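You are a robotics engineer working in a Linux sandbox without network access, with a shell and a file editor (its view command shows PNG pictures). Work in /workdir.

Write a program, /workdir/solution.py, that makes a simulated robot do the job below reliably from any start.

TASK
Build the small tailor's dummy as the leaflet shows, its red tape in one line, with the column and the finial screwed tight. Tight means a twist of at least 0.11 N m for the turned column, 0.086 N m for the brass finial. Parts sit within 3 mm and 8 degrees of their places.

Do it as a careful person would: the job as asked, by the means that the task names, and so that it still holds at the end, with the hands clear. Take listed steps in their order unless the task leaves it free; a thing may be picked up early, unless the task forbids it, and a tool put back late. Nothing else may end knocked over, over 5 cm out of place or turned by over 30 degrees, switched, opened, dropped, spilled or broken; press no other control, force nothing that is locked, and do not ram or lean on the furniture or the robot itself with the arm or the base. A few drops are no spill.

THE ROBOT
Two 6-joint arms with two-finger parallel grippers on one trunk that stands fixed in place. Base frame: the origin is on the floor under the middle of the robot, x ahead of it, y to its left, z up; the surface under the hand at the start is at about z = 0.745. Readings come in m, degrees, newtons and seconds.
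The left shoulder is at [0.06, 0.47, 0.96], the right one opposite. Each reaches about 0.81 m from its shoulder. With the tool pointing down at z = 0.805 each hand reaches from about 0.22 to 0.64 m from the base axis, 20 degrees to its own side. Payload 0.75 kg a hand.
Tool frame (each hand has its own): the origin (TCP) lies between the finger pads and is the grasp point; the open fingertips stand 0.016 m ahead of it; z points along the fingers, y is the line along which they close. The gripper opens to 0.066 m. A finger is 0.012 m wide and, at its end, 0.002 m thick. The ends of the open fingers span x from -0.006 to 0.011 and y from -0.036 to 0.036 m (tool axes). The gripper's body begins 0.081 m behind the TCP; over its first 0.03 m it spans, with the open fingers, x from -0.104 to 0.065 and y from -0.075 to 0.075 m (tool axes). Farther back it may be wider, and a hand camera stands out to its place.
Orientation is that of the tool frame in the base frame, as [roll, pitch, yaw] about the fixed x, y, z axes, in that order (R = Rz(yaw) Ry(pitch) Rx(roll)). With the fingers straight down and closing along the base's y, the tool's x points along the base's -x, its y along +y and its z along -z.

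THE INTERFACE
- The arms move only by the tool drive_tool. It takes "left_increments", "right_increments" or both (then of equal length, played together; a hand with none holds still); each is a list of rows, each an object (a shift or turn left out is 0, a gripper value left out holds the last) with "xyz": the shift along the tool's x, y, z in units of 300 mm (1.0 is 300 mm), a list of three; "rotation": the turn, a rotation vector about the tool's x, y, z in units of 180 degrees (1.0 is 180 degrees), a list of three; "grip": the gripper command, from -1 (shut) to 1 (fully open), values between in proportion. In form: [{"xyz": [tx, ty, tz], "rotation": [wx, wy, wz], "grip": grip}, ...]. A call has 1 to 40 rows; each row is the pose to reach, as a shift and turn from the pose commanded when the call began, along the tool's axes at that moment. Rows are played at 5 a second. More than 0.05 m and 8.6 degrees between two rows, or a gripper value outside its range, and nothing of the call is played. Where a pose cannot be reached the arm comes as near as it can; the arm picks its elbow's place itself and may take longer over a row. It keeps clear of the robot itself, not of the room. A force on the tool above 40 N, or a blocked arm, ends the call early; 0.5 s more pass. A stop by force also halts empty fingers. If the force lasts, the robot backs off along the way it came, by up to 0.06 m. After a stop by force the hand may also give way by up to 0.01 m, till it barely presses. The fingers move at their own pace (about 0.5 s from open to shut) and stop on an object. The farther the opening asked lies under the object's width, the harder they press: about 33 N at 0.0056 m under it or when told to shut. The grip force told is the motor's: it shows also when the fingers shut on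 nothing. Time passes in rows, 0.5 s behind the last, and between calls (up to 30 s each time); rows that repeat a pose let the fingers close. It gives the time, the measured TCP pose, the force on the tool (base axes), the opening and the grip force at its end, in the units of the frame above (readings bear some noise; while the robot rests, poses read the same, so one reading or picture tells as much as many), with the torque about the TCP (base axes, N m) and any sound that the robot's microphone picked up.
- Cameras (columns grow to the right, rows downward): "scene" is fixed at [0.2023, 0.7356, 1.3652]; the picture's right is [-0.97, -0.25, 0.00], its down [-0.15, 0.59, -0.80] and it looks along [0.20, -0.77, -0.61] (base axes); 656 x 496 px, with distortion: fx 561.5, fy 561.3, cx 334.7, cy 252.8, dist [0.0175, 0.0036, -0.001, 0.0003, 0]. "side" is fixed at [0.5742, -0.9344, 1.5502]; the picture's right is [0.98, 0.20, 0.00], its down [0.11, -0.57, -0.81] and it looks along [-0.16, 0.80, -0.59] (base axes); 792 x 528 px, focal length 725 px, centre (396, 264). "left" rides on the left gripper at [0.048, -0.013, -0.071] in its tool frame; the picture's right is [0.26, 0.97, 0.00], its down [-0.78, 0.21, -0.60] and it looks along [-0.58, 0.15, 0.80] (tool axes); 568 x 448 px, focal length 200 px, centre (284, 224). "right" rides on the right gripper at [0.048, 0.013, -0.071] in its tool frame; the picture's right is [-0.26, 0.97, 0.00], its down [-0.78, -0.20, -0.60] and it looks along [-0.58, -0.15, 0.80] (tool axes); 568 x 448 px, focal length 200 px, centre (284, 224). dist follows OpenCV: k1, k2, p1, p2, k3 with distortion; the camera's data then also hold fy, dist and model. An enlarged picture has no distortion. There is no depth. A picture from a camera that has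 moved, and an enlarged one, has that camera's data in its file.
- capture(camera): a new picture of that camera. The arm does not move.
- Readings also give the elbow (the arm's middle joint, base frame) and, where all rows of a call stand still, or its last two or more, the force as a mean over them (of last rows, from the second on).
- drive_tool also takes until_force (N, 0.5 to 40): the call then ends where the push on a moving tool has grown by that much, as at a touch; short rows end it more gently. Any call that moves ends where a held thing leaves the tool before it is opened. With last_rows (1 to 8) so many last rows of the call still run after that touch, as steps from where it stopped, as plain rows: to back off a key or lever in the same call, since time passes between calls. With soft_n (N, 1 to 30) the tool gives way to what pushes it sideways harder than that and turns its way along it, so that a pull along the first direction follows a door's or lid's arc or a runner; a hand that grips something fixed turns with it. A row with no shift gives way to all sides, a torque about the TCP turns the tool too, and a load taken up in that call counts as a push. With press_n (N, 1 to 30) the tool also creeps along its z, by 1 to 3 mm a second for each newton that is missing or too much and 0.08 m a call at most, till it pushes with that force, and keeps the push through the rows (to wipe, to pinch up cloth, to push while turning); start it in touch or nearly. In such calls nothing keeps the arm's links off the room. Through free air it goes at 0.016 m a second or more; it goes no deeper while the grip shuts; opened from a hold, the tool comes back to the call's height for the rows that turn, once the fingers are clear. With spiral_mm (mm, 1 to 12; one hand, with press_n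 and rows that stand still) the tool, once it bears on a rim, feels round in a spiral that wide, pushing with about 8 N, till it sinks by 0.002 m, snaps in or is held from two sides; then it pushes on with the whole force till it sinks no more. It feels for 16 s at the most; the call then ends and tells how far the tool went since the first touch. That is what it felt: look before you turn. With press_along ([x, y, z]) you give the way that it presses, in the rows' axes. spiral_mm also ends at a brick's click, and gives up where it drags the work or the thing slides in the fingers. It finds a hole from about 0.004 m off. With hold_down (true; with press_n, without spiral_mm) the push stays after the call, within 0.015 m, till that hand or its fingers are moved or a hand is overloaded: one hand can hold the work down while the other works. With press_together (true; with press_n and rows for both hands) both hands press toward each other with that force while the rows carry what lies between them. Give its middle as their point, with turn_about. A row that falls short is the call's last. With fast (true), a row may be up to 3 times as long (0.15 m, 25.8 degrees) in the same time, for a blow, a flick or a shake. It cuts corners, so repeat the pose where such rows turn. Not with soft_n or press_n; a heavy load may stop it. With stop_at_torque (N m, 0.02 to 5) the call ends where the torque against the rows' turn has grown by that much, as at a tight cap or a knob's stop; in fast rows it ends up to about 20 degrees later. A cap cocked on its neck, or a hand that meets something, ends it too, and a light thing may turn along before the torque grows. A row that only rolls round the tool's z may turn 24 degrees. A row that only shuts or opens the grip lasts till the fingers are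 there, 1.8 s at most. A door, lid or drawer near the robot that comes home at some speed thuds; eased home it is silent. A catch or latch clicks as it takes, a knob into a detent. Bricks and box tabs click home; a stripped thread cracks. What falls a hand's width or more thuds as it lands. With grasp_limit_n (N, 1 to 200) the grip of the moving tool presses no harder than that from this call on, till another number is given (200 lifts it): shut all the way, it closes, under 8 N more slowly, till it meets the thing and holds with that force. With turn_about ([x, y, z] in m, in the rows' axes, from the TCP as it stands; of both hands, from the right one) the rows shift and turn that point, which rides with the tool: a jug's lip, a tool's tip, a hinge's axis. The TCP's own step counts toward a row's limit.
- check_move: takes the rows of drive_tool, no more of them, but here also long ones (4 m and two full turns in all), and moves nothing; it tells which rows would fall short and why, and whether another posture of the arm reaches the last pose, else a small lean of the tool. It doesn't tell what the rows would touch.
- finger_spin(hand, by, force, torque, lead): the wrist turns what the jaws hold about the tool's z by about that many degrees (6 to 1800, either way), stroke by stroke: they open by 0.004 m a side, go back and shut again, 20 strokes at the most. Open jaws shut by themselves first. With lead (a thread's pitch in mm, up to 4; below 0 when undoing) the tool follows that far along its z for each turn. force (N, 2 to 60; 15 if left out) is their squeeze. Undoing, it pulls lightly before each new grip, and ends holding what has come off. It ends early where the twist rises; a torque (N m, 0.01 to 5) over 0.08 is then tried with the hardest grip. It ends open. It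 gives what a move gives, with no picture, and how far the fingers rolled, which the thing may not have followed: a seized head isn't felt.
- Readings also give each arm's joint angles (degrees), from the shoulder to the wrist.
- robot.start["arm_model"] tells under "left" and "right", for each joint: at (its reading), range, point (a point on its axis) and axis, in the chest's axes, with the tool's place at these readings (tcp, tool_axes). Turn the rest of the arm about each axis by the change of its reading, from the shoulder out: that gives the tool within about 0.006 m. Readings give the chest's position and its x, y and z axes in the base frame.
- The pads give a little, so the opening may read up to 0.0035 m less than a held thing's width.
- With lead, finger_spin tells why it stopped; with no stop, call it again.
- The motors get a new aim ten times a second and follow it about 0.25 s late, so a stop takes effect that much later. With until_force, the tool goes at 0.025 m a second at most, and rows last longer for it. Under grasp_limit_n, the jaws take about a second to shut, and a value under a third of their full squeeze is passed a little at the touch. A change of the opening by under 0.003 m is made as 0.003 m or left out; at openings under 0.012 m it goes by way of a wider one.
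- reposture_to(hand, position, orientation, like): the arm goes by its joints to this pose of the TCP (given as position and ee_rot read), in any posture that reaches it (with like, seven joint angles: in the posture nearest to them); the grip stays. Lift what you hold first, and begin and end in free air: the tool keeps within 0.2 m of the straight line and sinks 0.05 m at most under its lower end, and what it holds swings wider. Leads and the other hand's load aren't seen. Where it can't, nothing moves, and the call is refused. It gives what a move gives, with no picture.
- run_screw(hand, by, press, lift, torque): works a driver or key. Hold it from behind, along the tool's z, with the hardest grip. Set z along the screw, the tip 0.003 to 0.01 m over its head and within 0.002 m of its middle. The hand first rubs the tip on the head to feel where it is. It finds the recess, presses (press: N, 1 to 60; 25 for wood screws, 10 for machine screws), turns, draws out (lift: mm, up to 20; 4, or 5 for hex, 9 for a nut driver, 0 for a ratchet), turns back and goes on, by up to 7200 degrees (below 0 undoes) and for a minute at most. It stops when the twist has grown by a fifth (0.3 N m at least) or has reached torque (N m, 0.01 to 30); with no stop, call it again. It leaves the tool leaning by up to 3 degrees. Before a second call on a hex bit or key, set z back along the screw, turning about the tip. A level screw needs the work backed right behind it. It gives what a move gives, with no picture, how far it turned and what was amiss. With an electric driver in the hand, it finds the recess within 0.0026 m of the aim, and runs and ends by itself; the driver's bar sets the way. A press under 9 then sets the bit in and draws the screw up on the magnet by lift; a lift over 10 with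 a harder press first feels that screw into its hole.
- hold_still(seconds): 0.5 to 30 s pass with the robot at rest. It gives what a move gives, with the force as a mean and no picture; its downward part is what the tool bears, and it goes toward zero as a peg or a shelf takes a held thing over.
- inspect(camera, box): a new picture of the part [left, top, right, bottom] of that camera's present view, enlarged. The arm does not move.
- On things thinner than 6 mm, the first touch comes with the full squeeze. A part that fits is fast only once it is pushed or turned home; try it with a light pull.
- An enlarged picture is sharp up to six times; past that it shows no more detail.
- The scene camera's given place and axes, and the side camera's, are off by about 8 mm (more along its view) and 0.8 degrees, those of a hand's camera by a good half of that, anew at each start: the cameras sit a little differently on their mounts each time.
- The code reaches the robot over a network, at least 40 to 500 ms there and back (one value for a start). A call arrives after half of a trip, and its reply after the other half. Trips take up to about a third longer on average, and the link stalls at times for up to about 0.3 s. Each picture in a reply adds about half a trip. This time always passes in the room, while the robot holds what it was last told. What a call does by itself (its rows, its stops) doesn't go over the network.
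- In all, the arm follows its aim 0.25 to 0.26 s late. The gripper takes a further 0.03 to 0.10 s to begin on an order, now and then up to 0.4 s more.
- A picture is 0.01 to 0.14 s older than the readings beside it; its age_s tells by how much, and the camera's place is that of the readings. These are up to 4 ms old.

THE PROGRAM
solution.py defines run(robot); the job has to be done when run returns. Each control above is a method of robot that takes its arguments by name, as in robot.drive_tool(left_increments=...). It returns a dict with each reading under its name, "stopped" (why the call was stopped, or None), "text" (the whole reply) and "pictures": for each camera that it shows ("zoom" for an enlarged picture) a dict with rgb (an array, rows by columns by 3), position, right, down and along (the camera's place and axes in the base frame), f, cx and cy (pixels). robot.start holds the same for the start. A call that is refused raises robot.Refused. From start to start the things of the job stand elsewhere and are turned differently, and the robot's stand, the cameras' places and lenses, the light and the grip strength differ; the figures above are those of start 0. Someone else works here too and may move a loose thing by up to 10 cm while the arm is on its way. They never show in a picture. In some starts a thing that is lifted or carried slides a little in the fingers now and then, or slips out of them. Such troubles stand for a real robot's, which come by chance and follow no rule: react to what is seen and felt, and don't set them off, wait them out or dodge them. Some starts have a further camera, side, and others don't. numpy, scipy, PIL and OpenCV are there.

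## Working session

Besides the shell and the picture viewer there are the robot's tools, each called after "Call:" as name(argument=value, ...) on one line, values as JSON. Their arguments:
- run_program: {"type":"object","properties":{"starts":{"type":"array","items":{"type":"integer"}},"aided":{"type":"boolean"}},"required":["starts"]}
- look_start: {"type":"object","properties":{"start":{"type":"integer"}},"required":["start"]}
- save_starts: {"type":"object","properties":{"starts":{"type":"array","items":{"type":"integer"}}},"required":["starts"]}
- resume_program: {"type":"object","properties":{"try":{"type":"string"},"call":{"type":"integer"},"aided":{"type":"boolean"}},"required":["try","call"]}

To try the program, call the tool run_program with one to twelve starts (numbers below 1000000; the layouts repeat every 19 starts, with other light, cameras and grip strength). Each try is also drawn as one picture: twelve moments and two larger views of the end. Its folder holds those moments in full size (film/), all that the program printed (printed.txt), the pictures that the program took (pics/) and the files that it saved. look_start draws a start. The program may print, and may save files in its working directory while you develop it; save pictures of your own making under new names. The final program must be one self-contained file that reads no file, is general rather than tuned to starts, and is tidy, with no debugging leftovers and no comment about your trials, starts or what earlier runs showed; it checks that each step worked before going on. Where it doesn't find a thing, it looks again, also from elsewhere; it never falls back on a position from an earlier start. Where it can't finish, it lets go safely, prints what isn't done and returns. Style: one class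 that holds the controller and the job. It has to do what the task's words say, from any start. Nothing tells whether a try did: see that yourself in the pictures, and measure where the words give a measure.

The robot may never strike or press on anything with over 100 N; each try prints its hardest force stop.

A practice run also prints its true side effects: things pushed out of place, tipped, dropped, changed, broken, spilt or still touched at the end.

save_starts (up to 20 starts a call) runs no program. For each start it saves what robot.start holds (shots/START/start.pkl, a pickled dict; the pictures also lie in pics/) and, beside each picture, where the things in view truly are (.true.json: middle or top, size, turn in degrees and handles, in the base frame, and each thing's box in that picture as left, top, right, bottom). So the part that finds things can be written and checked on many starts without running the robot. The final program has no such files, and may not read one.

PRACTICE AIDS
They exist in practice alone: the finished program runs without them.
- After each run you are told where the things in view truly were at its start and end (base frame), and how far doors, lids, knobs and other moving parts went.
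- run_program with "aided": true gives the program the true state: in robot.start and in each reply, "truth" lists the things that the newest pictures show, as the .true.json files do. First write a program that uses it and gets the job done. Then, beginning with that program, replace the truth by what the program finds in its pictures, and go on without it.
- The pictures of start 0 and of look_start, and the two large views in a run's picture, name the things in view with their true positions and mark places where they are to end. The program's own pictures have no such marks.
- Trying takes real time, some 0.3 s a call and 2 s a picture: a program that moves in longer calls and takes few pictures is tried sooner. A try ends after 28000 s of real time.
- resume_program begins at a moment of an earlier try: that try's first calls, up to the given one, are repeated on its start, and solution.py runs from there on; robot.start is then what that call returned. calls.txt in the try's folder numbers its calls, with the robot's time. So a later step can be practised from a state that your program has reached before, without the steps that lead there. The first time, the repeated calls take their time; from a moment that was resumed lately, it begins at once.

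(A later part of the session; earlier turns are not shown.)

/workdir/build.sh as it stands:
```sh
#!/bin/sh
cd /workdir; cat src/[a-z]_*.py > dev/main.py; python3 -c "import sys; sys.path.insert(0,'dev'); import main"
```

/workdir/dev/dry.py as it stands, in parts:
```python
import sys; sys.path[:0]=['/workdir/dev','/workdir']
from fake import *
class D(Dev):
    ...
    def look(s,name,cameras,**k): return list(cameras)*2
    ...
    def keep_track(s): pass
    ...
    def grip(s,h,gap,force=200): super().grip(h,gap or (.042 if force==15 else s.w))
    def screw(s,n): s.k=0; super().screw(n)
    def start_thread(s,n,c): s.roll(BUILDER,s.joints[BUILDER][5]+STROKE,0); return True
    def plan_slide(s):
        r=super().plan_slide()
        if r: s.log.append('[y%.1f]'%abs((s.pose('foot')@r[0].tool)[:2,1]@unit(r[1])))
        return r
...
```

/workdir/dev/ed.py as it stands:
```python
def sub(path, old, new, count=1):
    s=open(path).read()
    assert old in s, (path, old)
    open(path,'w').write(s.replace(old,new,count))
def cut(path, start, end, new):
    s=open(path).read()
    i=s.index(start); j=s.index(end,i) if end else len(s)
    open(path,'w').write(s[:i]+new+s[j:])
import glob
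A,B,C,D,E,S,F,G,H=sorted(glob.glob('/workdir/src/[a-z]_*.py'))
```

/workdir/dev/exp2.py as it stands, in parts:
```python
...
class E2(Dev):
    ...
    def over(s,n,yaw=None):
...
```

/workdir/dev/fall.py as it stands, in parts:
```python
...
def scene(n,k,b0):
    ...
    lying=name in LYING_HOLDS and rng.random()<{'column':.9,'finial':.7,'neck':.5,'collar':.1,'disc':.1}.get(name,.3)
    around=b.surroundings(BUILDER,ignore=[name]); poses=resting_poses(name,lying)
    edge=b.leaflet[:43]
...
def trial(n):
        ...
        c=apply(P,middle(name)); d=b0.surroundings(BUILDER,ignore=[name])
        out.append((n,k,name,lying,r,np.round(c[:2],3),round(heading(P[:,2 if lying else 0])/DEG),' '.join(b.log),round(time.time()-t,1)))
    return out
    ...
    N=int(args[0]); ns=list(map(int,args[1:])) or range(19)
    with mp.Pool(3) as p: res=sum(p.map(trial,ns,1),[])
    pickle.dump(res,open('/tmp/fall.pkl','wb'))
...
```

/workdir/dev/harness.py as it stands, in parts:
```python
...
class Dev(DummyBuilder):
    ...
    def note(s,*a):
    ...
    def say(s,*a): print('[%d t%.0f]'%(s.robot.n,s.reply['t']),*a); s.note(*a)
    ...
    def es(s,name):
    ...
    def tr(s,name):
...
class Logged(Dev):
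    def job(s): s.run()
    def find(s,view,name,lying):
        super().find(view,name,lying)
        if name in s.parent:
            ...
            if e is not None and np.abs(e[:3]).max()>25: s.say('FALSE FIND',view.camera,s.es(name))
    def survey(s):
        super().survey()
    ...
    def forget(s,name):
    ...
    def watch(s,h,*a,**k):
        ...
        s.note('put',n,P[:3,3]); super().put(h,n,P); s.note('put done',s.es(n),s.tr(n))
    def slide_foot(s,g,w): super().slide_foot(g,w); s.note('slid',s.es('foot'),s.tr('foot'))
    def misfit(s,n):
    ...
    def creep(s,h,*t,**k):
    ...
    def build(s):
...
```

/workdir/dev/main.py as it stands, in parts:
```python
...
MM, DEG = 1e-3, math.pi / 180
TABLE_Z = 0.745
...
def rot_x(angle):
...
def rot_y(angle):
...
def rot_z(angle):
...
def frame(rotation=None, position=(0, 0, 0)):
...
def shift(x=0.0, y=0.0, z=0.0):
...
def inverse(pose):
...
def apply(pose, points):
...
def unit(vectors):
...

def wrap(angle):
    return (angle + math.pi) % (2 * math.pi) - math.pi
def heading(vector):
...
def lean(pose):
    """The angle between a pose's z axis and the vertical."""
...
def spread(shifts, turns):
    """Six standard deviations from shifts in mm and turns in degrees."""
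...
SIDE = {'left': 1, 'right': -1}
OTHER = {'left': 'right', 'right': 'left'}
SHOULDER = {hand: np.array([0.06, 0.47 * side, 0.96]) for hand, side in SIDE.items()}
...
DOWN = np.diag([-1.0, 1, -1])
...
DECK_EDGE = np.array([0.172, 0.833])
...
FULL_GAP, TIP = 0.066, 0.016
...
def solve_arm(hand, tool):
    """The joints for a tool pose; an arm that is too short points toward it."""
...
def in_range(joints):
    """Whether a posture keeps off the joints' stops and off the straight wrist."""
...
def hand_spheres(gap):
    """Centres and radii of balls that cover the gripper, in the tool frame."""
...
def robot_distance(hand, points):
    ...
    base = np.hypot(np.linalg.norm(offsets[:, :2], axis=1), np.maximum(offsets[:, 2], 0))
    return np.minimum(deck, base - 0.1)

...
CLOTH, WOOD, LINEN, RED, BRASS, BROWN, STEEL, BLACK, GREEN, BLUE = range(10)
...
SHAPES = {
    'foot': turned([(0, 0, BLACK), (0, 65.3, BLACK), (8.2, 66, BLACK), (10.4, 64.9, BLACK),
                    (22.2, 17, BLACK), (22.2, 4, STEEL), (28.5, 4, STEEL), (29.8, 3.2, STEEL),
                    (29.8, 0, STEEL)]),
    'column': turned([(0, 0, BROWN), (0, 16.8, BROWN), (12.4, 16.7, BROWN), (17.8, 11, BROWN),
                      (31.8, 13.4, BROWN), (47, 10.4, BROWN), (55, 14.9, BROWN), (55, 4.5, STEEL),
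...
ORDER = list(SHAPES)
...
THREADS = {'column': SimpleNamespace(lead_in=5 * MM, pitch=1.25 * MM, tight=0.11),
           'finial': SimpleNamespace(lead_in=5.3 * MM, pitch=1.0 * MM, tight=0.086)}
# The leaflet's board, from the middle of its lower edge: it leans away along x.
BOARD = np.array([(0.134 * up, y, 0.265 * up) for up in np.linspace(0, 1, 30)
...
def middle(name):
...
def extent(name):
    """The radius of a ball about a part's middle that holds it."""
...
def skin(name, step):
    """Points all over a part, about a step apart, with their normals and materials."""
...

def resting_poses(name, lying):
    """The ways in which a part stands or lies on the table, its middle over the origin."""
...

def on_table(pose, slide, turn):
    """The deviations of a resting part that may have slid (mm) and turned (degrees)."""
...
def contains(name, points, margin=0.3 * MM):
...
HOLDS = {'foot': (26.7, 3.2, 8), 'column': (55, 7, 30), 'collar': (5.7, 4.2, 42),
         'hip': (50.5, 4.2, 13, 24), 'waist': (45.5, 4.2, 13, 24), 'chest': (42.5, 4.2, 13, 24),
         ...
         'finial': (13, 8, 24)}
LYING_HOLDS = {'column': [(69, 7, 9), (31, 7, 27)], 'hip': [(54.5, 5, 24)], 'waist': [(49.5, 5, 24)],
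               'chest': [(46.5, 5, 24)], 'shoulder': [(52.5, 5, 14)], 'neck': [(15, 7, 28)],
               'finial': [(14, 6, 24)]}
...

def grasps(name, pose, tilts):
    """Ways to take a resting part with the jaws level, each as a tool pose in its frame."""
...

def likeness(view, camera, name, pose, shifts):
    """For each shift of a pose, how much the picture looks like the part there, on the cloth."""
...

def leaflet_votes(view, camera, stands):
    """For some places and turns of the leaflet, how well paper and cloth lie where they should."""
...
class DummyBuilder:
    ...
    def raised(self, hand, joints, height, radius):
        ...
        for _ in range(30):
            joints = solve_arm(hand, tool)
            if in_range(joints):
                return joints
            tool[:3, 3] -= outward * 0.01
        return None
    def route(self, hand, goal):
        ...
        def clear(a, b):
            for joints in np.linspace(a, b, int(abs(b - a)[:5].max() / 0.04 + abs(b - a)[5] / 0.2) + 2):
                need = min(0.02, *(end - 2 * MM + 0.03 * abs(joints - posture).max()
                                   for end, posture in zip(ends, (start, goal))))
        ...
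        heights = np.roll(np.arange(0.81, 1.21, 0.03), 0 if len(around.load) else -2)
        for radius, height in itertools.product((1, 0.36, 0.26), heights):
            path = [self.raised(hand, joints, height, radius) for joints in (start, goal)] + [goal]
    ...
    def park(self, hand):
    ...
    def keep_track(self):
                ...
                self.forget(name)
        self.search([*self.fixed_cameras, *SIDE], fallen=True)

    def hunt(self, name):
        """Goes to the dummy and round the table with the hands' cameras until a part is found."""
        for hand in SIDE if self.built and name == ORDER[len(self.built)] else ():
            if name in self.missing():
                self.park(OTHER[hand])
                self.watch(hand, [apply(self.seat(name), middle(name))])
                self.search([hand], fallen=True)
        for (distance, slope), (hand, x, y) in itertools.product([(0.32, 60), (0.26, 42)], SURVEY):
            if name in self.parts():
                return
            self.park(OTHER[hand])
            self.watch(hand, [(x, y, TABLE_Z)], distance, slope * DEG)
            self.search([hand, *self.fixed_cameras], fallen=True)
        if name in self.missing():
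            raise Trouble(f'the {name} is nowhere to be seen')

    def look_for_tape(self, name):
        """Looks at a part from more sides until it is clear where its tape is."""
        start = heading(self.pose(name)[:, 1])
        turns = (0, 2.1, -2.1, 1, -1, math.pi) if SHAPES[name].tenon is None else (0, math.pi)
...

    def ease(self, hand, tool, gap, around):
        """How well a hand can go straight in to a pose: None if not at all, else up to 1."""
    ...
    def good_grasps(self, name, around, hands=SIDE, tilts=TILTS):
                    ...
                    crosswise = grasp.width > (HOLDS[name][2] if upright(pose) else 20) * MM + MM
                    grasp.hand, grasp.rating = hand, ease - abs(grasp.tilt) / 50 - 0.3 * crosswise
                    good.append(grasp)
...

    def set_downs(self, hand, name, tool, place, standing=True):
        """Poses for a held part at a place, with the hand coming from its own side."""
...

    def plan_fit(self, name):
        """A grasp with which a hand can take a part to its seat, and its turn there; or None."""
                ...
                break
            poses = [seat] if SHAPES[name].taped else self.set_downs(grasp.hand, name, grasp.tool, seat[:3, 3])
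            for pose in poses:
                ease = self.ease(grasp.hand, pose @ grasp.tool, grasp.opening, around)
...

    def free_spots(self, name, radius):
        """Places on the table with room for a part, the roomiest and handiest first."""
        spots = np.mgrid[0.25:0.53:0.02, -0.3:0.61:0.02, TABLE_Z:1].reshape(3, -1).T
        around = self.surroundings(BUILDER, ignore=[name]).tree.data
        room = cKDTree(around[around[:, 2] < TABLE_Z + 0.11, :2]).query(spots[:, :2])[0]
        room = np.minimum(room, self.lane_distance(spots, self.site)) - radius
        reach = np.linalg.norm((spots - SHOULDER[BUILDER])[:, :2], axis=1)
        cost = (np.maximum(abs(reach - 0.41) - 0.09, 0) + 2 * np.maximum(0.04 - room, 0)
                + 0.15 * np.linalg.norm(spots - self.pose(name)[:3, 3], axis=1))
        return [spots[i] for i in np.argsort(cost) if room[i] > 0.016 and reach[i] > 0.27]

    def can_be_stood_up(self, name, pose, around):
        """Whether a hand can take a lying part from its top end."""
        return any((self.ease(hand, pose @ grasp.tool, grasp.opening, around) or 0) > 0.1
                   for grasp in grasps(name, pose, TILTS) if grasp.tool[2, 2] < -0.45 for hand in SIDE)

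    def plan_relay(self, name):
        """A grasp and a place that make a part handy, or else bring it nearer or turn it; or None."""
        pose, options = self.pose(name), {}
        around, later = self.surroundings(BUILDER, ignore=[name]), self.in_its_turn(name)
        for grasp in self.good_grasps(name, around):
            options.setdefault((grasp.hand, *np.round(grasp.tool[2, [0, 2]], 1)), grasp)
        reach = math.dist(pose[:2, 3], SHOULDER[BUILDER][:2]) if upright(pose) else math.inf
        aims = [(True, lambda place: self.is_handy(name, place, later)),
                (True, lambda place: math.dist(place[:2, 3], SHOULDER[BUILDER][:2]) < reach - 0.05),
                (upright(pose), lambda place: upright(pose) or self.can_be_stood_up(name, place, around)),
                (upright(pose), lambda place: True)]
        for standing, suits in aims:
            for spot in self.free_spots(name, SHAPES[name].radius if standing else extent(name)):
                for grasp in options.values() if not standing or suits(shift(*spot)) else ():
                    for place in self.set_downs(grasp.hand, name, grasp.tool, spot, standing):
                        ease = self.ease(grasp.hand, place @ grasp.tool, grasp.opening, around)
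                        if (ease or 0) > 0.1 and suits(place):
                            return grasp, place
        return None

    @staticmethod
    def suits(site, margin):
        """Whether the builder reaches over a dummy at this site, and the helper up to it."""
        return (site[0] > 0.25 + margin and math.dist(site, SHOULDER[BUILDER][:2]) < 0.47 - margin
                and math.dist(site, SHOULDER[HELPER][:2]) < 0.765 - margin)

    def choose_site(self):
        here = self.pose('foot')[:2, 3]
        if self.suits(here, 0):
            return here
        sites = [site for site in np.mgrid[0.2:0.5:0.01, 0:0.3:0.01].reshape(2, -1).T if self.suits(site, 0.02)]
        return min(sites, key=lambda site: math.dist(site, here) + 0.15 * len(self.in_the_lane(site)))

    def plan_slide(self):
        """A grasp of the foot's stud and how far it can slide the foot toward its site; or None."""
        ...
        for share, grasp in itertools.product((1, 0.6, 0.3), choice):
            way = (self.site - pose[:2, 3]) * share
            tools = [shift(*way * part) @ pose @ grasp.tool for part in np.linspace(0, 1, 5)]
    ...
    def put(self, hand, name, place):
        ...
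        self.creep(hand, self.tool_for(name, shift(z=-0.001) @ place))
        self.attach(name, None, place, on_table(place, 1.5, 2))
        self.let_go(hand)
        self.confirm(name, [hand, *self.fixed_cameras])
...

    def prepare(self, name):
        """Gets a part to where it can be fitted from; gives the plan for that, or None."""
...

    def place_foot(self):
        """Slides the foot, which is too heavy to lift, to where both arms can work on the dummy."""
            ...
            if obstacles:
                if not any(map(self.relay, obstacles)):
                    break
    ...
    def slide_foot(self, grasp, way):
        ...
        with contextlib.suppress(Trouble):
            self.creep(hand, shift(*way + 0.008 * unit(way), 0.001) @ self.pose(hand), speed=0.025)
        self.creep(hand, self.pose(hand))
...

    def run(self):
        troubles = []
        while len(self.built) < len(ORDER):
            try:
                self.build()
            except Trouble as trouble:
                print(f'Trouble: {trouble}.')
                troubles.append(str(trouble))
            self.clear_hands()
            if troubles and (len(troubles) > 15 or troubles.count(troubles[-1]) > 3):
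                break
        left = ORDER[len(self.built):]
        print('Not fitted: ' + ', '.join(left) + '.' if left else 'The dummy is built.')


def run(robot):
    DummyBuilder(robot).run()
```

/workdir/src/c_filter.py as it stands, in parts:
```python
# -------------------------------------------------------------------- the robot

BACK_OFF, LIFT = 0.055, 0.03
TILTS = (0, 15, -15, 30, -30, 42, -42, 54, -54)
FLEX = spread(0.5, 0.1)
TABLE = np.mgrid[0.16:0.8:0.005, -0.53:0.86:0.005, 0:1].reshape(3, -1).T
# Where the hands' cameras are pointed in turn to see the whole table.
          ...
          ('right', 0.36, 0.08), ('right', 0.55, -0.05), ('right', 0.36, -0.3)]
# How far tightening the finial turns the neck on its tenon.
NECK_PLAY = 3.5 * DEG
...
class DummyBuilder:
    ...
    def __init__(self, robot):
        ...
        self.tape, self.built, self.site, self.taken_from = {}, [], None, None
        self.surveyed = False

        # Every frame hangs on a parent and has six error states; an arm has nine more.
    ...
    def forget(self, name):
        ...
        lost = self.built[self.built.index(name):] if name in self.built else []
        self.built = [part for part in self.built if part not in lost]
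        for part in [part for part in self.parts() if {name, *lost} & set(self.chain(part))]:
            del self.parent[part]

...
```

```bash
cd /workdir; cp -r src /tmp/src_031; python3 - <<'E'
import sys; sys.path.insert(0,'dev')
from ed import *
sub(A,"return np.minimum(deck, base - 0.1)","return np.minimum(deck - 0.005, base - 0.1)")
sub(B,"""# The leaflet's board,""","""# The angles, in degrees about x, at which a part can come to rest when it falls over.
FALLEN = {'foot': [], 'column': [93], 'collar': [90], 'hip': [94, 151, 180],
          'waist': [92, 149, 180], 'chest': [73, -84, 155, 180], 'shoulder': [106],
          'neck': [93], 'disc': [90], 'finial': [90, 117]}
# The leaflet's board,""")
cut(B,"def resting_poses(","def on_table(",'''def laid(name, axes):
    """The pose in which a part with these axes touches the table, its middle over the origin."""
    part, (u, v, w) = SHAPES[name], axes[2]
    z, a, b, y = part.rings.T
    lowest = (z * w + y * v - np.hypot(a * u, b * v)).min()
    if part.tenon is not None:
        lowest = min(lowest, part.height * w - part.tenon[:2] @ np.abs([u, v]))
    return frame(axes, [*-axes[:2] @ middle(name), TABLE_Z - lowest])


def resting_poses(name, angle):
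    """The ways in which a part can rest on the table when it is tipped by so many degrees."""
    count = 24 if angle else 1 if SHAPES[name].tenon is None else 12
    return [laid(name, rot_z(k * math.pi / 12) @ rot_x(angle * DEG)) for k in range(count)]


def safe_lean(name):
    """How far a part may lean when it is let go, and still be sure to come to stand."""
    return 0.55 * math.atan2(SHAPES[name].rings[1, 2], 0.45 * SHAPES[name].height)


def upright(pose):
    return lean(pose) < 20 * DEG


def upside_down(pose):
    return lean(pose) > 135 * DEG


''')
cut(B,"LYING_HOLDS = ","PAD = ","""LYING_HOLDS = {'column': [(69, 7, 9), (31, 7, 27)], 'collar': [(5, 6, 42)], 'hip': [(54.5, 5, 24)],
               'waist': [(49.5, 5, 24)], 'chest': [(46.5, 5, 24)], 'shoulder': [(52.5, 5, 14)],
               'neck': [(15, 7, 28)], 'disc': [(4.8, 6, 31)], 'finial': [(14, 6, 24)]}
""")
cut(B,"def grasps(","# ------------------------------------------------------",'''def pinches(name, pose):
    """The lines along which the jaws can close on a resting part, each with its hold."""
    part = SHAPES[name]
    if upright(pose):
        height, depth, *widths = HOLDS[name]
        lines = [rot_z(heading(pose[:, 0]) + k * math.pi / 8)[:, 1] for k in range(16)]
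        return [(line, (height, depth, widths[k // 4 % len(widths)]))
                for k, line in enumerate(lines) if k % 4 == 0 or not part.taped]
    if upside_down(pose):
        ways = [(pose[:3, 1], (6, 8, 2 * part.rings[2, 2] / MM))]
    else:
        ways = [(unit(np.cross([0, 0, 1], pose[:3, 2])), hold) for hold in LYING_HOLDS[name]]
        end_to_end = np.array([part.height / 2, min(part.radius / 2, 9 * MM), part.height]) / MM
        ways += [(pose[:3, 2], end_to_end)] if part.height < FULL_GAP else []
    return [(side * line, hold) for line, hold in ways for side in (1, -1)]


def grasps(name, pose, tilts):
    """Ways to take a resting part, each as a tool pose in its frame."""
    for tilt, (line, hold) in itertools.product(tilts, pinches(name, pose)):
        height, depth, width = np.array(hold) * MM
        ahead = unit(np.cross(line, [0, 0, 1]))
        jaws, axes = np.column_stack([ahead, line, np.cross(ahead, line)]), rot_y(tilt * DEG) @ DOWN
        pad = PAD @ axes.T
        lowest = pad[:, 2].min()
        touch = np.append(pad[pad[:, 2] < lowest + 2 * depth, :2].mean(0), lowest + depth)
        if name in THREADS and tilt == 0:
            touch[:2] = 0
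        tool = inverse(pose) @ frame(jaws @ axes, apply(pose, [0, 0, height]) - jaws @ touch)
        pads = apply(tool, np.vstack([PAD + [0, side * (width / 2 + 2 * MM), 0] for side in (1, -1)]))
        if upright(pose) or (apply(pose, pads)[:, 2].min() > TABLE_Z + 3 * MM
                             and not contains(name, pads).any()):
            yield SimpleNamespace(tool=tool, width=width, tilt=tilt,
                                  opening=min(width + 0.018, FULL_GAP))


def swung(axes, tool, angle):
    """A held part's axes after a turn about the jaws' line that leaves the tool the steeper."""
    turns = [axes @ Rotation.from_rotvec(side * angle * tool[:3, 1]).as_matrix() for side in (1, -1)]
    return min(turns, key=lambda turn: turn[2] @ tool[:3, 2])


''')
cut(B,"def likeness(","def leaflet_votes(",'''def ground_odds(view, pixels, places):
    """How much some pixels round each place look like the cloth or, if it is raised, the foot."""
    return (odds_at(view, pixels, CLOTH) + odds_at(view, pixels, BLACK) * (places[:, 2:] > 0)).mean(1)


def likeness(view, camera, name, pose, shifts):
    """For each shift of a pose, how much the picture looks like the part there, on bare ground."""
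    points, normals, materials = skin(name, extent(name) / 5)
    points = apply(inverse(camera), apply(pose, points) + shifts[:, None])
    pixels = project(view.lens, points)
    front = -np.sum(unit(points) * (normals @ pose[:3, :3].T @ camera[:3, :3]), -1)
    front *= front > 0.25
    inside = np.sum(front * odds_at(view, pixels, materials), 1) / (front.sum(1) + 1e-9)
    ways = circle(16)[:, :2]
    rim = np.take_along_axis(pixels, np.argmax(pixels @ ways.T, 1)[..., None], 1)
    rim += ways * (2 + 0.15 * extent(name) * view.lens[0] / np.maximum(points[:, :1, 2:], 0.02))
    return inside * np.sqrt(ground_odds(view, rim, shifts))


def sightings(view, camera, name, angles, places, hidden):
    """The likeliest places of a part, the best first; for each, a resting pose at every angle."""
    groups, found = [resting_poses(name, angle) for angle in angles], []
    centres = apply(groups[0][0], middle(name)) + places
    inner, outer = (project(view.lens, apply(inverse(camera), centres[:, None] + extent(name) * ring))
                    for ring in (0.35 * circle(5), 1.4 * circle(8)))
    alike = sum(odds_at(view, inner, kind) for kind in set(SHAPES[name].materials)).mean(1) > 0.35
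    alike &= ground_odds(view, outer, places) > 0.15
    places = places[alike][~hidden(apply(inverse(camera), centres[alike]))]
    if len(places) == 0:
        return found
    scores = [np.array([likeness(view, camera, name, pose, places) for pose in poses])
              for poses in groups]
    best = np.vstack(scores).max(0)
    while len(found) < 5 and best.max() > 0.25:
        near = np.linalg.norm(places - places[np.argmax(best)], axis=1) < extent(name)
        peaks = [np.unravel_index(np.argmax(score * near), score.shape) for score in scores]
        found.append([shift(*places[place]) @ poses[turn]
                      for poses, (turn, place) in zip(groups, peaks)])
        best[near] = 0
    return found


''')
sub(A,'''def wrap(angle):''','''def circle(count):
    """Level unit vectors, evenly spread."""
    return np.array([rot_z(2 * math.pi * k / count)[:, 0] for k in range(count)])


def wrap(angle):''')
sub(C,"""# How far tightening the finial""","""# Where else they are pointed when a part is missing.
OUTSKIRTS = [('left', 0.6, 0.1), ('left', 0.24, 0.2), ('left', 0.3, 0.75), ('left', 0.62, 0.68),
             ('right', 0.6, -0.35), ('right', 0.24, -0.12)]
# How far tightening the finial""")
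sub(C,"""        self.surveyed = False
""","""        self.surveyed, self.last_seen, self.setbacks = False, {}, 0
        self.random = np.random.default_rng(0)
""")
sub(C,"""        self.built = [part for part in self.built if part not in lost]
""","""        self.built = [part for part in self.built if part not in lost]
        self.last_seen[name] = self.pose(name)[:2, 3]
""")
# route
sub(E,"""            joints = solve_arm(hand, tool)
            if in_range(joints):
                return joints
""","""            raised = solve_arm(hand, tool)
            if abs(raised - joints)[3] > math.pi / 2:
                raised[3:] = joints[3:]
            if in_range(raised):
                return raised
""")
sub(E,"need = min(0.02, *(end","need = min(margin, *(end")
sub(E,"for radius, height in itertools.product((1, 0.36, 0.26), heights):","for margin, radius, height in itertools.product((0.02, 0.008), (1, 0.36, 0.26), heights):")
cut(S,"    def find(","    def survey(",'''    def open_ground(self):
        """The places where a missing part may be; one that has fallen may lie on the foot."""
        places = TABLE.copy()
        for name in [name for name in self.parts() if self.parent[name] is None]:
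            centre, radius = apply(self.pose(name), middle(name)), SHAPES[name].rings[:, 2].max()
            apart = np.linalg.norm(places[:, :2] - centre[:2], axis=1)
            if name == 'foot' and self.surveyed:
                places[:, 2] = np.interp(apart, [0.017, radius, radius + 0.01], [0.022, 0.01, 0])
                radius = 0.02
            places = places[apart > radius + 5 * MM]
        return places

    def find(self, view, name, angles):
        """Searches a whole picture for a part, on the ground or on the dummy."""
        candidates = sightings(view, self.pose(view.eye), name, angles,
                               self.open_ground(), self.hider(view.eye))
        if self.built and name == ORDER[len(self.built)]:
            candidates += [[self.seat(name) @ shift(z=height)] for height in (0, self.headroom(name))]
        for poses in candidates:
            points = np.vstack([apply(pose, self.cloud[name]) for pose in poses])
            close = self.close_up(view.camera, points, 8 * MM)
            if close is not None and self.recognise(close, name, poses):
                self.look(name, [camera for camera in self.fixed_cameras if camera != view.camera])
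                return

    def recognise(self, view, name, poses):
        """Takes a part into the filter if a close look shows it near one of some poses."""
        def match(pose):
            raised = pose[2, 3] > laid(name, pose[:3, :3])[2, 3] + 3 * MM
            self.attach(name, None, pose, spread(4, 8) if raised else on_table(pose, 25, 8))
            fit = self.fit(view, name, 6 * MM) if self.in_sight(view.camera, name) > 0.7 else None
            return 0 if fit is None else fit.count * fit.share

        oval = SHAPES[name].tenon is not None
        if SHAPES[name].taped:
            self.tape[name] = np.zeros(2 if oval else 72)
        if oval:
            poses = poses + [pose @ frame(rot_z(math.pi)) for pose in poses]
        if match(max(poses, key=match)) and self.measure(view, name, 6 * MM, share=0.65):
            return True
        del self.parent[name]
        return False

    def search(self, cameras):
        """Looks for the missing parts; at first the column lies and the others stand."""
        for camera in cameras:
            view = self.view(camera) if self.missing() else None
            for name in sorted(self.missing(), key=extent, reverse=True):
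                usual = FALLEN[name] if name == 'column' else [0]
                self.find(view, name, [0, *FALLEN[name]] if self.surveyed else usual)

''')
sub(S,"self.search([*self.fixed_cameras, *SIDE], fallen=True)","self.search([*self.fixed_cameras, *SIDE])")
cut(S,"    def hunt(","    def look_for_tape(",'''    def hunt(self, name):
        """Looks for a missing part where it last was, on the dummy, and all over the table."""
        stops = []
        if name in self.last_seen:
            stops += [(hand, (*self.last_seen[name], TABLE_Z)) for hand in SIDE]
        if self.built and name == ORDER[len(self.built)]:
            stops += [(hand, apply(self.seat(name), middle(name))) for hand in SIDE]
        stops += [(hand, (x, y, TABLE_Z)) for hand, x, y in SURVEY + OUTSKIRTS]
        for (distance, slope), (hand, point) in itertools.product([(0.3, 60), (0.24, 42)], stops):
            if name in self.parts():
                return
            self.park(OTHER[hand])
            way = heading(point - SHOULDER[hand]) + self.random.uniform(-0.8, 0.8)
            if self.watch(hand, [point], distance, slope * DEG, way):
                self.search([hand, *self.fixed_cameras])
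        if name in self.missing():
            raise Trouble(f'the {name} is nowhere to be seen')

''')
# planning
sub(F,'''    def ease(self,''','''    def whim(self, count=None):
        """Noise for the planner's ratings, so that what has gone wrong is tried another way."""
        return self.random.normal(0, 0.15 * min(self.setbacks, 4), count)

    def ease(self,''')
sub(F,"grasp.hand, grasp.rating = hand, ease - abs(grasp.tilt) / 50 - 0.3 * crosswise","grasp.hand = hand\n                    grasp.rating = ease - abs(grasp.tilt) / 50 - 0.3 * crosswise + self.whim()")
cut(F,"    def set_downs(","    def plan_fit(",'''    @staticmethod
    def set_downs(hand, tool, pose, place):
        """A held part's pose on the table, moved to a place and turned in ways that suit a hand."""
        pose = shift(z=place[2] - TABLE_Z) @ pose
        centres, radii = hand_spheres(0)
        if (apply(pose @ tool, centres)[:, 2] - radii)[radii > 0.02].min() < TABLE_Z + 5 * MM:
            return []
        axes = (pose @ tool)[:3, :3]
        pointing = axes[:, 2] if axes[2, 2] > -0.98 else -axes[:, 0]
        outward = heading(place - SHOULDER[hand]) - heading(pointing if pose[2, 2] > 0.7 else -pose[:, 2])
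        return [frame(rot_z(outward + turn), [*place[:2], 0]) @ pose
                for turn in (0, 0.45, -0.45, 0.9, -0.9, 1.5, -1.5, 2.2, -2.2)]

''')
sub(F,"poses = [seat] if SHAPES[name].taped else self.set_downs(grasp.hand, name, grasp.tool, seat[:3, 3])\n            for pose in poses:",
"turns = self.set_downs(grasp.hand, grasp.tool, shift(z=TABLE_Z), seat[:3, 3])\n            for pose in [seat] if SHAPES[name].taped else turns:")
cut(F,"    def free_spots(","    @staticmethod\n    def suits",'''    def free_spots(self, name, radius):
        """Places on the table with room for a part, the roomiest and handiest first."""
        spots = np.mgrid[0.26:0.53:0.02, -0.3:0.61:0.02, TABLE_Z:1].reshape(3, -1).T
        around = self.surroundings(BUILDER, ignore=[name]).tree.data
        room = cKDTree(around[around[:, 2] < TABLE_Z + 0.11, :2]).query(spots[:, :2])[0]
        room = np.minimum(room, self.lane_distance(spots, self.site)) - radius
        reach = np.linalg.norm((spots - SHOULDER[BUILDER])[:, :2], axis=1)
        cost = (np.maximum(abs(reach - 0.41) - 0.09, 0) + 2 * np.maximum(0.04 - room, 0)
                + 0.15 * np.linalg.norm(spots - self.pose(name)[:3, 3], axis=1)
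                + 0.03 * self.whim(len(spots)))
        chosen = []
        for i in np.argsort(cost):
            if room[i] > 0.016 and reach[i] > 0.27 and all(math.dist(spots[i], s) > 0.025 for s in chosen):
                chosen.append(spots[i])
        return chosen

    def can_be_stood_up(self, name, pose, around):
        """Whether a hand can take a lying part in such a way that it can stand it up."""
        for grasp, hand in itertools.product(grasps(name, pose, TILTS), SIDE):
            tipped = laid(name, swung(np.eye(3), grasp.tool, safe_lean(name)))
            if (grasp.tool[2, 2] < -0.15 and self.set_downs(hand, grasp.tool, tipped, [*pose[:2, 3], TABLE_Z])
                    and (self.ease(hand, pose @ grasp.tool, grasp.opening, around) or 0) > 0.1):
                return True
        return False

    def plan_relay(self, name):
        """A grasp and a place that make a part handy, or are a step toward that; or None."""
        def standing(tool):
            return np.eye(3)

        def tipped(tool):
            return swung(np.eye(3), tool, safe_lean(name))

        def as_it_is(tool):
            return pose[:3, :3]

        def on_its_side(tool):
            return swung(pose[:3, :3], tool, 90 * DEG)

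        def nearer(place):
            reaches = [math.dist(p[:2, 3], SHOULDER[BUILDER][:2]) for p in (place, pose)]
            return reaches[0] < reaches[1] - 0.05

        pose, options = self.pose(name), {}
        around, later = self.surroundings(BUILDER, ignore=[name]), self.in_its_turn(name)
        for grasp in self.good_grasps(name, around):
            options.setdefault((grasp.hand, *np.round(grasp.tool[2, :3], 1)), grasp)
        aims = [(standing, lambda place: self.is_handy(name, place, later)),
                (standing, nearer), (standing, lambda place: True)]
        if upside_down(pose):
            aims = [(on_its_side, lambda place: True), (as_it_is, nearer)]
        elif not upright(pose):
            aims += [(tipped, lambda place: True),
                     (as_it_is, lambda place: self.can_be_stood_up(name, place, around)),
                     (as_it_is, nearer)]
        for attitude, suits in aims:
            radius = SHAPES[name].radius if attitude is standing else extent(name)
            for spot, grasp in itertools.product(self.free_spots(name, radius), options.values()):
                for place in self.set_downs(grasp.hand, grasp.tool, laid(name, attitude(grasp.tool)), spot):
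                    if (self.ease(grasp.hand, place @ grasp.tool, grasp.opening, around) or 0) > 0.1:
                        if suits(place):
                            return grasp, place
                        if attitude is standing:
                            break
        return None

    def plan_nudge(self, name):
        """A hand, its pose behind a part, and a way to push that toward open ground; or None."""
        centre = apply(self.pose(name), middle(name))
        offsets = apply(self.pose(name), self.cloud[name]) - centre
        around, others = self.surroundings(BUILDER), self.surroundings(BUILDER, ignore=[name])
        goal = [*self.free_spots(name, 0.05), *self.free_spots(name, 0), (0.4, 0.2, 0)][0]
        for along in sorted(circle(16), key=lambda along: along @ unit(centre - goal) + self.whim())[:10]:
            ahead = centre + offsets + along * np.array([0.02, 0.04, NUDGE])[:, None, None]
            if others.tree.query(ahead)[0].min() < 3 * MM or ahead[..., 0].min() < DECK_EDGE[0]:
                continue
            for behind, tilt, yaw, hand in itertools.product((0.015, 0.035), TILTS, range(8), SIDE):
                tip = centre + along * ((offsets @ along).min() - behind)
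                axes = rot_z(heading(along) + yaw * math.pi / 4) @ rot_y(tilt * DEG) @ DOWN
                tool = frame(axes, [*tip[:2], TABLE_Z + 0.006]) @ shift(z=-TIP)
                way = along * (behind + NUDGE)
                if self.ease(hand, tool, NUDGE_GAP, around) is not None and self.can_sweep(
                        hand, tool, way, NUDGE_GAP, others):
                    return hand, tool, way
        return None

    def can_sweep(self, hand, tool, way, gap, around):
        """Whether a hand can carry a pose along a level way."""
        tools = [shift(*way * part) @ tool for part in np.linspace(0, 1, 5)]
        return (np.ptp([self.joints_for(hand, tool) for tool in tools], axis=0).max() < 1.2
                and all(self.ease(hand, tool, gap, around) is not None for tool in tools))

''')
cut(F,"            way = (self.site - pose[:2, 3]) * share",None,'''            way = np.append(self.site - pose[:2, 3], 0) * share
            if self.can_sweep(grasp.hand, pose @ grasp.tool, way, grasp.opening, around):
                return grasp, way
        return None

''')
sub(C,"BACK_OFF, LIFT = 0.055, 0.03\n","BACK_OFF, LIFT = 0.055, 0.03\n# How far a part that cannot be grasped is pushed, and how far apart the fingers are for that.\nNUDGE, NUDGE_GAP = 0.06, 0.012\n")
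sub(G,"shift(*way + 0.008 * unit(way), 0.001) @","shift(*way + 0.008 * unit(way) + [0, 0, MM]) @")
sub(G,"""        self.attach(name, None, place, on_table(place, 1.5, 2))
""","""        slack = 1.5 if lean(place) < 3 * DEG else 5
        if lean(place) < 45 * DEG:
            place = frame(rot_z(heading(place[:, 0])), [*place[:2, 3], TABLE_Z])
        self.attach(name, None, place, on_table(place, slack, slack))
""")
cut(G,"    def prepare(","    def place_foot(",'''    def nudge(self, name):
        """Pushes a part that cannot be grasped toward open ground; tells if there was a way."""
        plan = self.plan_nudge(name)
        if plan is not None:
            hand, tool, way = plan
            self.park(OTHER[hand])
            self.grip(hand, NUDGE_GAP)
            self.go(hand, tool @ shift(z=-BACK_OFF))
            self.confirm(name, [hand, *self.fixed_cameras])
            self.move(hand, tool)
            self.settle(hand, tool, 1.5 * MM)
            self.attach(name, None, shift(*NUDGE * unit(way)) @ self.pose(name), spread(0, 0))
            self.forget(name)
            self.creep(hand, shift(*way) @ tool, speed=0.025)
            self.move(hand, self.pose(hand) @ shift(z=-BACK_OFF))
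            self.park(hand)
        return plan is not None

    def prepare(self, name):
        """Gets a part to where it can be fitted from; gives the plan for that, or None."""
        for _ in range(8):
            self.hunt(name)
            self.look_for_tape(name)
            plan = self.plan_fit(name)
            if plan is not None or not (self.relay(name) or self.nudge(name)):
                return plan
            self.keep_track()
        return None

''')
sub(G,"if not any(map(self.relay, obstacles)):","if not any(map(self.relay, obstacles)) and not any(map(self.nudge, obstacles)):")
cut(H,"    def run(self):","def run(robot)",'''    def run(self):
        record = 0
        while len(self.built) < len(ORDER) and self.setbacks < 12:
            try:
                self.build()
            except Trouble as trouble:
                print(f'Trouble: {trouble}.')
                self.setbacks = 1 if len(self.built) > record else self.setbacks + 1
                record = max(record, len(self.built))
            self.clear_hands()
        left = ORDER[len(self.built):]
        print('Not fitted: ' + ', '.join(left) + '.' if left else 'The dummy is built.')


''')
sub('dev/harness.py','''    def find(s,view,name,lying):
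        super().find(view,name,lying)''','''    def find(s,view,name,angles):
        super().find(view,name,angles); lying=name in s.parent and not upright(s.pose(name))''')
sub('dev/harness.py',"    def slide_foot(s,g,w): super()","    def nudge(s,n):\n        s.say('nudge',s.es(n),s.tr(n)); r=super().nudge(n); s.note('nudged',r,s.tr(n)); return r\n    def slide_foot(s,g,w): super()")
sub('dev/dry.py',"@unit(r[1])","@unit(r[1][:2])")
sub('dev/dry.py',"    def screw(s,n):",'''    def forget(s,n): pass
    def nudge(s,n):
        r=super().nudge(n); s.log.append('NUDGE>(%d,%d)'%tuple(s.pose(n)[:2,3]*100) if r else 'NONUDGE'); return r
    def confirm(s,n,c):
        P=s.pose(n)
        if 45*DEG<lean(P)<135*DEG and abs(P[2,0])>.7 and SHAPES[n].tenon is not None:
            s.attach(n,None,shift(*P[:2,3])@laid(n,rot_z(heading(P[:,2])+math.pi/2)@rot_x(FALLEN[n][0]*DEG)),spread(1,1))
    def screw(s,n):''')
sub('dev/fall.py',"poses=resting_poses(name,lying)","poses=resting_poses(name,rng.choice(FALLEN[name]) if lying else 0)")
sub('dev/fall.py',"mp.Pool(3)","mp.Pool(2)")
sub('dev/fall.py',"name,lying,r,","name,round(lean(P)/DEG),r,")
E
./build.sh; cd /tmp; export OMP_NUM_THREADS=1 OPENBLAS_NUM_THREADS=1; (python3 /workdir/dev/dry.py 0 1 2 3 4 5 6 7 8 9 > /tmp/d1 &  python3 /workdir/dev/dry.py 10 11 12 13 14 15 16 17 18 > /tmp/d2; wait); cat /tmp/d1 /tmp/d2 | cut -c1-330
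```

```text
The dummy is built.
0 5s sim 658 col:r15>(26,0) nec:r-30>(26,-7) fin:l-15>(44,16) col:l0 col:l-15 hip:l15 wai:l0 che:r-30 sho:l0 nec:l-15 dis:l0 fin:l0
The dummy is built.
1 4s sim 684 [y0.8] foo:l-15>(33,12) col:r-30>(26,2) hip:l42>(44,34) col:l0 col:l0 hip:l0 wai:l0 che:r-30 sho:l-15 nec:l0 dis:l-30 fin:l0
The dummy is built.
2 4s sim 673 [y1.0] foo:l0>(37,16) col:r30>(32,4) nec:r-15>(26,10) col:l0 col:l0 hip:r-42 wai:l0 che:l-30 sho:l0 nec:l0 dis:l15 fin:l0
The dummy is built.
3 5s sim 704 col:l-15>(31,1) col:r0>(28,1) nec:r-42>(44,12) col:l0 col:l0 hip:l-15 wai:l0 che:l-30 sho:l0 nec:l0 dis:l15 fin:l0
The dummy is built.
4 6s sim 738 col:l0>(28,14) fin:l0>(34,6) [y0.7] foo:l-30>(39,18) col:r15>(26,4) hip:r-15>(44,4) che:r0>(26,-12) col:l0 col:l0 hip:l0 wai:l0 che:l30 sho:l0 nec:l0 dis:l0 fin:l0
The dummy is built.
5 4s sim 605 col:l15>(36,32) col:l0 col:l-15 hip:r-30 wai:l0 che:l-15 sho:l0 nec:l0 dis:l0 fin:l0
The dummy is built.
6 5s sim 697 [y1.0] foo:l0>(35,14) col:r15>(28,2) hip:r0>(38,-1) fin:l0>(26,22) col:l0 col:l0 hip:l15 wai:l0 che:r-42 sho:l0 nec:r-42 dis:l0 fin:l0
The dummy is built.
7 5s sim 748 col:l0>(34,27) [y0.6] foo:l-30>(37,16) col:l15>(50,24) che:r-15>(26,2) nec:l0>(26,12) fin:l30>(36,58) col:l0 col:l0 hip:r-42 wai:l0 che:l0 sho:l0 nec:l0 dis:l0 fin:l0
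The dummy is built.
8 3s sim 633 col:l15>(46,18) col:l0 col:l0 hip:l-30 wai:l0 che:l0 sho:l0 nec:l0 dis:l30 fin:l0
The dummy is built.
9 5s sim 680 col:l15>(28,10) col:l0>(30,6) col:l-42>(30,6) col:l0 col:l0 hip:l-30 wai:l0 che:l-15 sho:l0 nec:l30 dis:l0 fin:l0
The dummy is built.
10 5s sim 712 col:l0>(36,30) fin:l0>(50,26) [y0.6] foo:l-30>(39,18) col:l15>(26,20) che:r-15>(26,10) col:l0 col:l0 hip:l0 wai:l0 che:l0 sho:l0 nec:l0 dis:l0 fin:l0
The dummy is built.
11 4s sim 665 [y1.0] foo:l0>(33,21) col:l15>(52,27) fin:l0>(46,24) col:l0 col:l0 hip:l0 wai:l0 che:l-30 sho:l0 nec:l-30 dis:l-15 fin:l0
The dummy is built.
12 4s sim 674 col:l15>(40,12) hip:r0>(26,8) col:l0 col:l0 hip:l0 wai:l0 che:l15 sho:l0 nec:l0 dis:l-15 fin:l0
The dummy is built.
13 4s sim 650 col:r-30>(27,-5) col:r0>(26,-2) col:l0 col:l0 hip:r-42 wai:l0 che:l0 sho:l0 nec:l15 dis:l0 fin:l0
The dummy is built.
14 4s sim 674 col:r15>(26,2) dis:l0>(26,22) [y1.0] foo:r-30>(33,12) col:l0 col:l0 hip:r-30 wai:l0 che:r-30 sho:l-15 nec:l-30 dis:l0 fin:l0
The dummy is built.
15 5s sim 664 [y1.0] foo:l0>(30,22) col:l15>(48,24) fin:l0>(28,2) col:l0 col:l0 hip:l42 wai:l0 che:l0 sho:l0 nec:l0 dis:l15 fin:l0
The dummy is built.
16 4s sim 693 col:l0>(38,10) [y1.0] foo:l0>(33,21) col:l15>(46,18) che:l-54>(48,27) col:l0 col:l0 hip:l0 wai:l0 che:l0 sho:l-15 nec:l30 dis:l0 fin:l0
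The dummy is built.
17 4s sim 644 col:l15>(44,16) nec:l-30>(48,22) fin:l-15>(44,34) col:l0 col:l-15 hip:r-30 wai:l0 che:r-30 sho:l-15 nec:l0 dis:l0 fin:l0
The dummy is built.
18 4s sim 649 [y1.0] foo:l0>(35,20) col:r15>(28,2) col:l0 col:l0 hip:l-30 wai:l0 che:l0 sho:l0 nec:l0 dis:l30 fin:l0
```

```bash
mkdir -p /tmp/old && cd /tmp/old && cat /tmp/src_031/[a-z]_*.py > main.py && cp /workdir/dev/{harness,fake,dry}.py . && sed -i "s#sys.path\[:0\]=\['/workdir/dev','/workdir'\]#sys.path[:0]=['/tmp/old']#; s/@unit(r\[1\]\[:2\])/@unit(r[1])/" dry.py && sed -i 's/^    def confirm(s,n,c):/    def confirm2(s,n,c):/' dry.py && export OMP_NUM_THREADS=1 OPENBLAS_NUM_THREADS=1 && python3 dry.py 0 3 4 9 13 16 | grep -v built | cut -c1-200; cd /tmp; time python3 /workdir/dev/fall.py 12 | cut -c1-220
```

```text
0 4s sim 659 col:r30>(25,0) nec:r-30>(45,8) fin:l-15>(45,16) col:l0 col:l-15 hip:l15 wai:l0 che:r-30 sho:l0 nec:l15 dis:l0 fin:l0
3 6s sim 724 col:l-15>(32,1) col:l0>(30,0) col:l-54>(31,4) nec:r-42>(43,12) col:l0 col:l0 hip:l-15 wai:l0 che:l-30 sho:l0 nec:l0 dis:l15 fin:l0
4 5s sim 739 col:l0>(27,16) fin:l0>(35,6) [y0.7] foo:l-30>(39,18) col:r-30>(27,4) hip:r-15>(45,4) che:r0>(37,-1) col:l0 col:l0 hip:l-15 wai:l0 che:l-15 sho:l0 nec:l0 dis:l0 fin:l0
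9 4s sim 659 col:l15>(23,12) col:l30>(25,12) col:l0 col:l0 hip:l-30 wai:l0 che:l-15 sho:l0 nec:l30 dis:l0 fin:l0
13 7s sim 679 col:r-30>(27,-5) col:l0>(24,-3) col:l-30>(25,2) col:l0 col:l0 hip:r-42 wai:l0 che:l0 sho:l0 nec:l15 dis:l0 fin:l0
16 4s sim 691 col:l0>(39,10) [y1.0] foo:l0>(33,21) col:l30>(45,16) che:l-54>(49,26) col:l0 col:l0 hip:l0 wai:l0 che:l0 sho:l-15 nec:l30 dis:l0 fin:l0
Still running in the background as job /tmp/bash_jobs.1000/edb22e3ae352 (pid 6653).
```

```bash
sleep 200; cat /tmp/bash_jobs.1000/edb22e3ae352/stdout /tmp/bash_jobs.1000/edb22e3ae352/stderr | tail -30; ps aux | grep fall.py | head
```

```text
0 4s sim 659 col:r30>(25,0) nec:r-30>(45,8) fin:l-15>(45,16) col:l0 col:l-15 hip:l15 wai:l0 che:r-30 sho:l0 nec:l15 dis:l0 fin:l0
3 6s sim 724 col:l-15>(32,1) col:l0>(30,0) col:l-54>(31,4) nec:r-42>(43,12) col:l0 col:l0 hip:l-15 wai:l0 che:l-30 sho:l0 nec:l0 dis:l15 fin:l0
4 5s sim 739 col:l0>(27,16) fin:l0>(35,6) [y0.7] foo:l-30>(39,18) col:r-30>(27,4) hip:r-15>(45,4) che:r0>(37,-1) col:l0 col:l0 hip:l-15 wai:l0 che:l-15 sho:l0 nec:l0 dis:l0 fin:l0
9 4s sim 659 col:l15>(23,12) col:l30>(25,12) col:l0 col:l0 hip:l-30 wai:l0 che:l-15 sho:l0 nec:l30 dis:l0 fin:l0
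13 7s sim 679 col:r-30>(27,-5) col:l0>(24,-3) col:l-30>(25,2) col:l0 col:l0 hip:r-42 wai:l0 che:l0 sho:l0 nec:l15 dis:l0 fin:l0
16 4s sim 691 col:l0>(39,10) [y1.0] foo:l0>(33,21) col:l30>(45,16) che:l-54>(49,26) col:l0 col:l0 hip:l0 wai:l0 che:l0 sho:l-15 nec:l30 dis:l0 fin:l0
agent     6994  0.0  0.0   4320  2640 ?        S    19:47   0:00 grep fall.py
```

```bash
kill -- -$(cat /tmp/bash_jobs.1000/edb22e3ae352/pid); cd /tmp; cat > /tmp/su.py <<'E'
import sys; sys.path.insert(0,'/workdir/dev')
from main import *
c,r=hand_spheres(0)
low=lambda T:round(((apply(T,c)[:,2]-r)[r>.02].min()-TABLE_Z)/MM)
for n in ORDER[1:]:
    for a in FALLEN[n]:
        P=resting_poses(n,a)[0]; rows=[]
        for g in grasps(n,P,TILTS):
            if low(P@g.tool)<3: continue
            if a>135: rows.append('%d:over %d'%(g.tilt,low(laid(n,swung(P[:3,:3],g.tool,90*DEG))@g.tool)))
            elif abs(g.tool[2,1])>.9: rows.append('e%d'%g.tilt)
            elif g.tool[2,2]<-.15: rows.append('%d(%.1f):%d/%d'%(g.tilt,g.tool[2,2],low(laid(n,np.eye(3))@g.tool),low(laid(n,swung(np.eye(3),g.tool,safe_lean(n)))@g.tool)))
        print(n,a,' '.join(rows))
E
python3 /tmp/su.py
```

```text
column 93 15(-0.2):15/41 15(-0.2):-23/4 -15(-0.2):-16/19 -15(-0.2):-54/-18 30(-0.5):40/66 30(-0.5):2/29 -30(-0.5):19/55 -30(-0.5):-19/18 42(-0.6):60/85 42(-0.6):22/48 -42(-0.6):47/83 -42(-0.6):9/46 -54(-0.8):74/105 -54(-0.8):36/68
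collar 90 e0 e0 15(-0.3):-44/43 e15 e15 -15(-0.3):-73/45 e-15 e-15 30(-0.5):-18/63 e30 e30 -30(-0.5):-37/61 e-30 e-30 42(-0.7):2/64 e42 e42 -42(-0.7):-8/64 e-42 e-42 -54(-0.8):18/62 e-54 e-54
hip 94 e0 e0 15(-0.2):-1/51 e15 e15 -15(-0.2):-33/36 e-15 e-15 30(-0.4):25/76 e30 e30 -30(-0.4):3/73 e-30 e-30 42(-0.6):45/93 e42 e42 -42(-0.6):32/98 e-42 e-42 e-54 e-54
hip 151 0:over -61 0:over -61 15:over -6 15:over -6 -15:over -33 -15:over -33 30:over 16 30:over 16 -30:over -2 -30:over -2 42:over 32 42:over 32 -42:over 23 -42:over 23 54:over 47 54:over 47 -54:over 46 -54:over 46
hip 180 0:over -67 0:over -67 15:over -5 15:over -5 -15:over -35 -15:over -35 30:over 20 30:over 20 -30:over 0 -30:over 0 42:over 39 42:over 39 -42:over 28 -42:over 28 54:over 56 54:over 56 -54:over 55 -54:over 55
waist 92 e0 e0 15(-0.2):-2/50 e15 e15 -15(-0.2):-33/38 e-15 e-15 30(-0.5):24/75 e30 e30 -30(-0.5):3/74 e-30 e-30 42(-0.6):44/92 e42 e42 -42(-0.6):32/94 e-42 e-42 e-54 e-54
waist 149 0:over -65 0:over -65 15:over -11 15:over -11 -15:over -37 -15:over -37 30:over 10 30:over 10 -30:over -7 -30:over -7 42:over 27 42:over 27 -42:over 17 -42:over 17 54:over 42 54:over 42 -54:over 40 -54:over 40
waist 180 0:over -72 0:over -72 15:over -10 15:over -10 -15:over -40 -15:over -40 30:over 15 30:over 15 -30:over -5 -30:over -5 42:over 34 42:over 34 -42:over 23 -42:over 23 54:over 51 54:over 51 -54:over 50 -54:over 50
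chest 73 0(-0.3):2/54 0(-0.3):-26/45 e0 e0 15(-0.5):29/79 e15 e15 -15(-0.5):11/81 e-15 e-15 30(-0.7):54/98 e30 e30 -30(-0.7):48/97 e-30 e-30 42(-0.9):72/100 e42 e42 -42(-0.9):75/100 e-42 e-42 54(-0.9):87/98 e54 e54 -54(-0.9):86/98 e-54 e-54
chest -84 e0 e0 15(-0.4):9/61 e15 e15 -15(-0.4):-17/54 e-15 e-15 30(-0.6):35/84 e30 e30 -30(-0.6):20/89 e-30 e-30 42(-0.7):55/97 e42 e42 -42(-0.7):49/95 e-42 e-42 e-54 e-54
chest 155 
chest 180 
shoulder 106 e0 e0 e15 e15 e-15 e-15 30(-0.2):1/57 e30 e30 -30(-0.2):-29/45 e-30 e-30 42(-0.4):22/76 e42 e42 -42(-0.4):-1/74 e-42 e-42 e-54 e-54
neck 93 e0 e0 15(-0.2):-39/5 e15 e15 -15(-0.2):-70/-11 e-15 e-15 30(-0.5):-14/30 e30 e30 -30(-0.5):-35/25 e-30 e-30 42(-0.6):6/48 e42 e42 -42(-0.6):-7/52 e-42 e-42 -54(-0.8):20/58
disc 90 e0 e0 15(-0.3):-44/36 e15 e15 -15(-0.3):-73/36 e-15 e-15 30(-0.5):-18/57 e30 e30 -30(-0.5):-37/56 e-30 e-30 42(-0.7):2/60 e42 e42 -42(-0.7):-9/59 e-42 e-42 -54(-0.8):18/58 e-54 e-54
finial 90 e0 e0 15(-0.3):-35/2 e15 e15 -15(-0.3):-64/-15 e-15 e-15 30(-0.5):-9/27 e30 e30 -30(-0.5):-28/22 e-30 e-30 42(-0.7):11/45 e42 e42 -42(-0.7):1/49 e-42 e-42 -54(-0.8):27/55 e-54 e-54
finial 117 42(-0.3):-37/0 -42(-0.3):-66/-17 -54(-0.5):-40/10
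```

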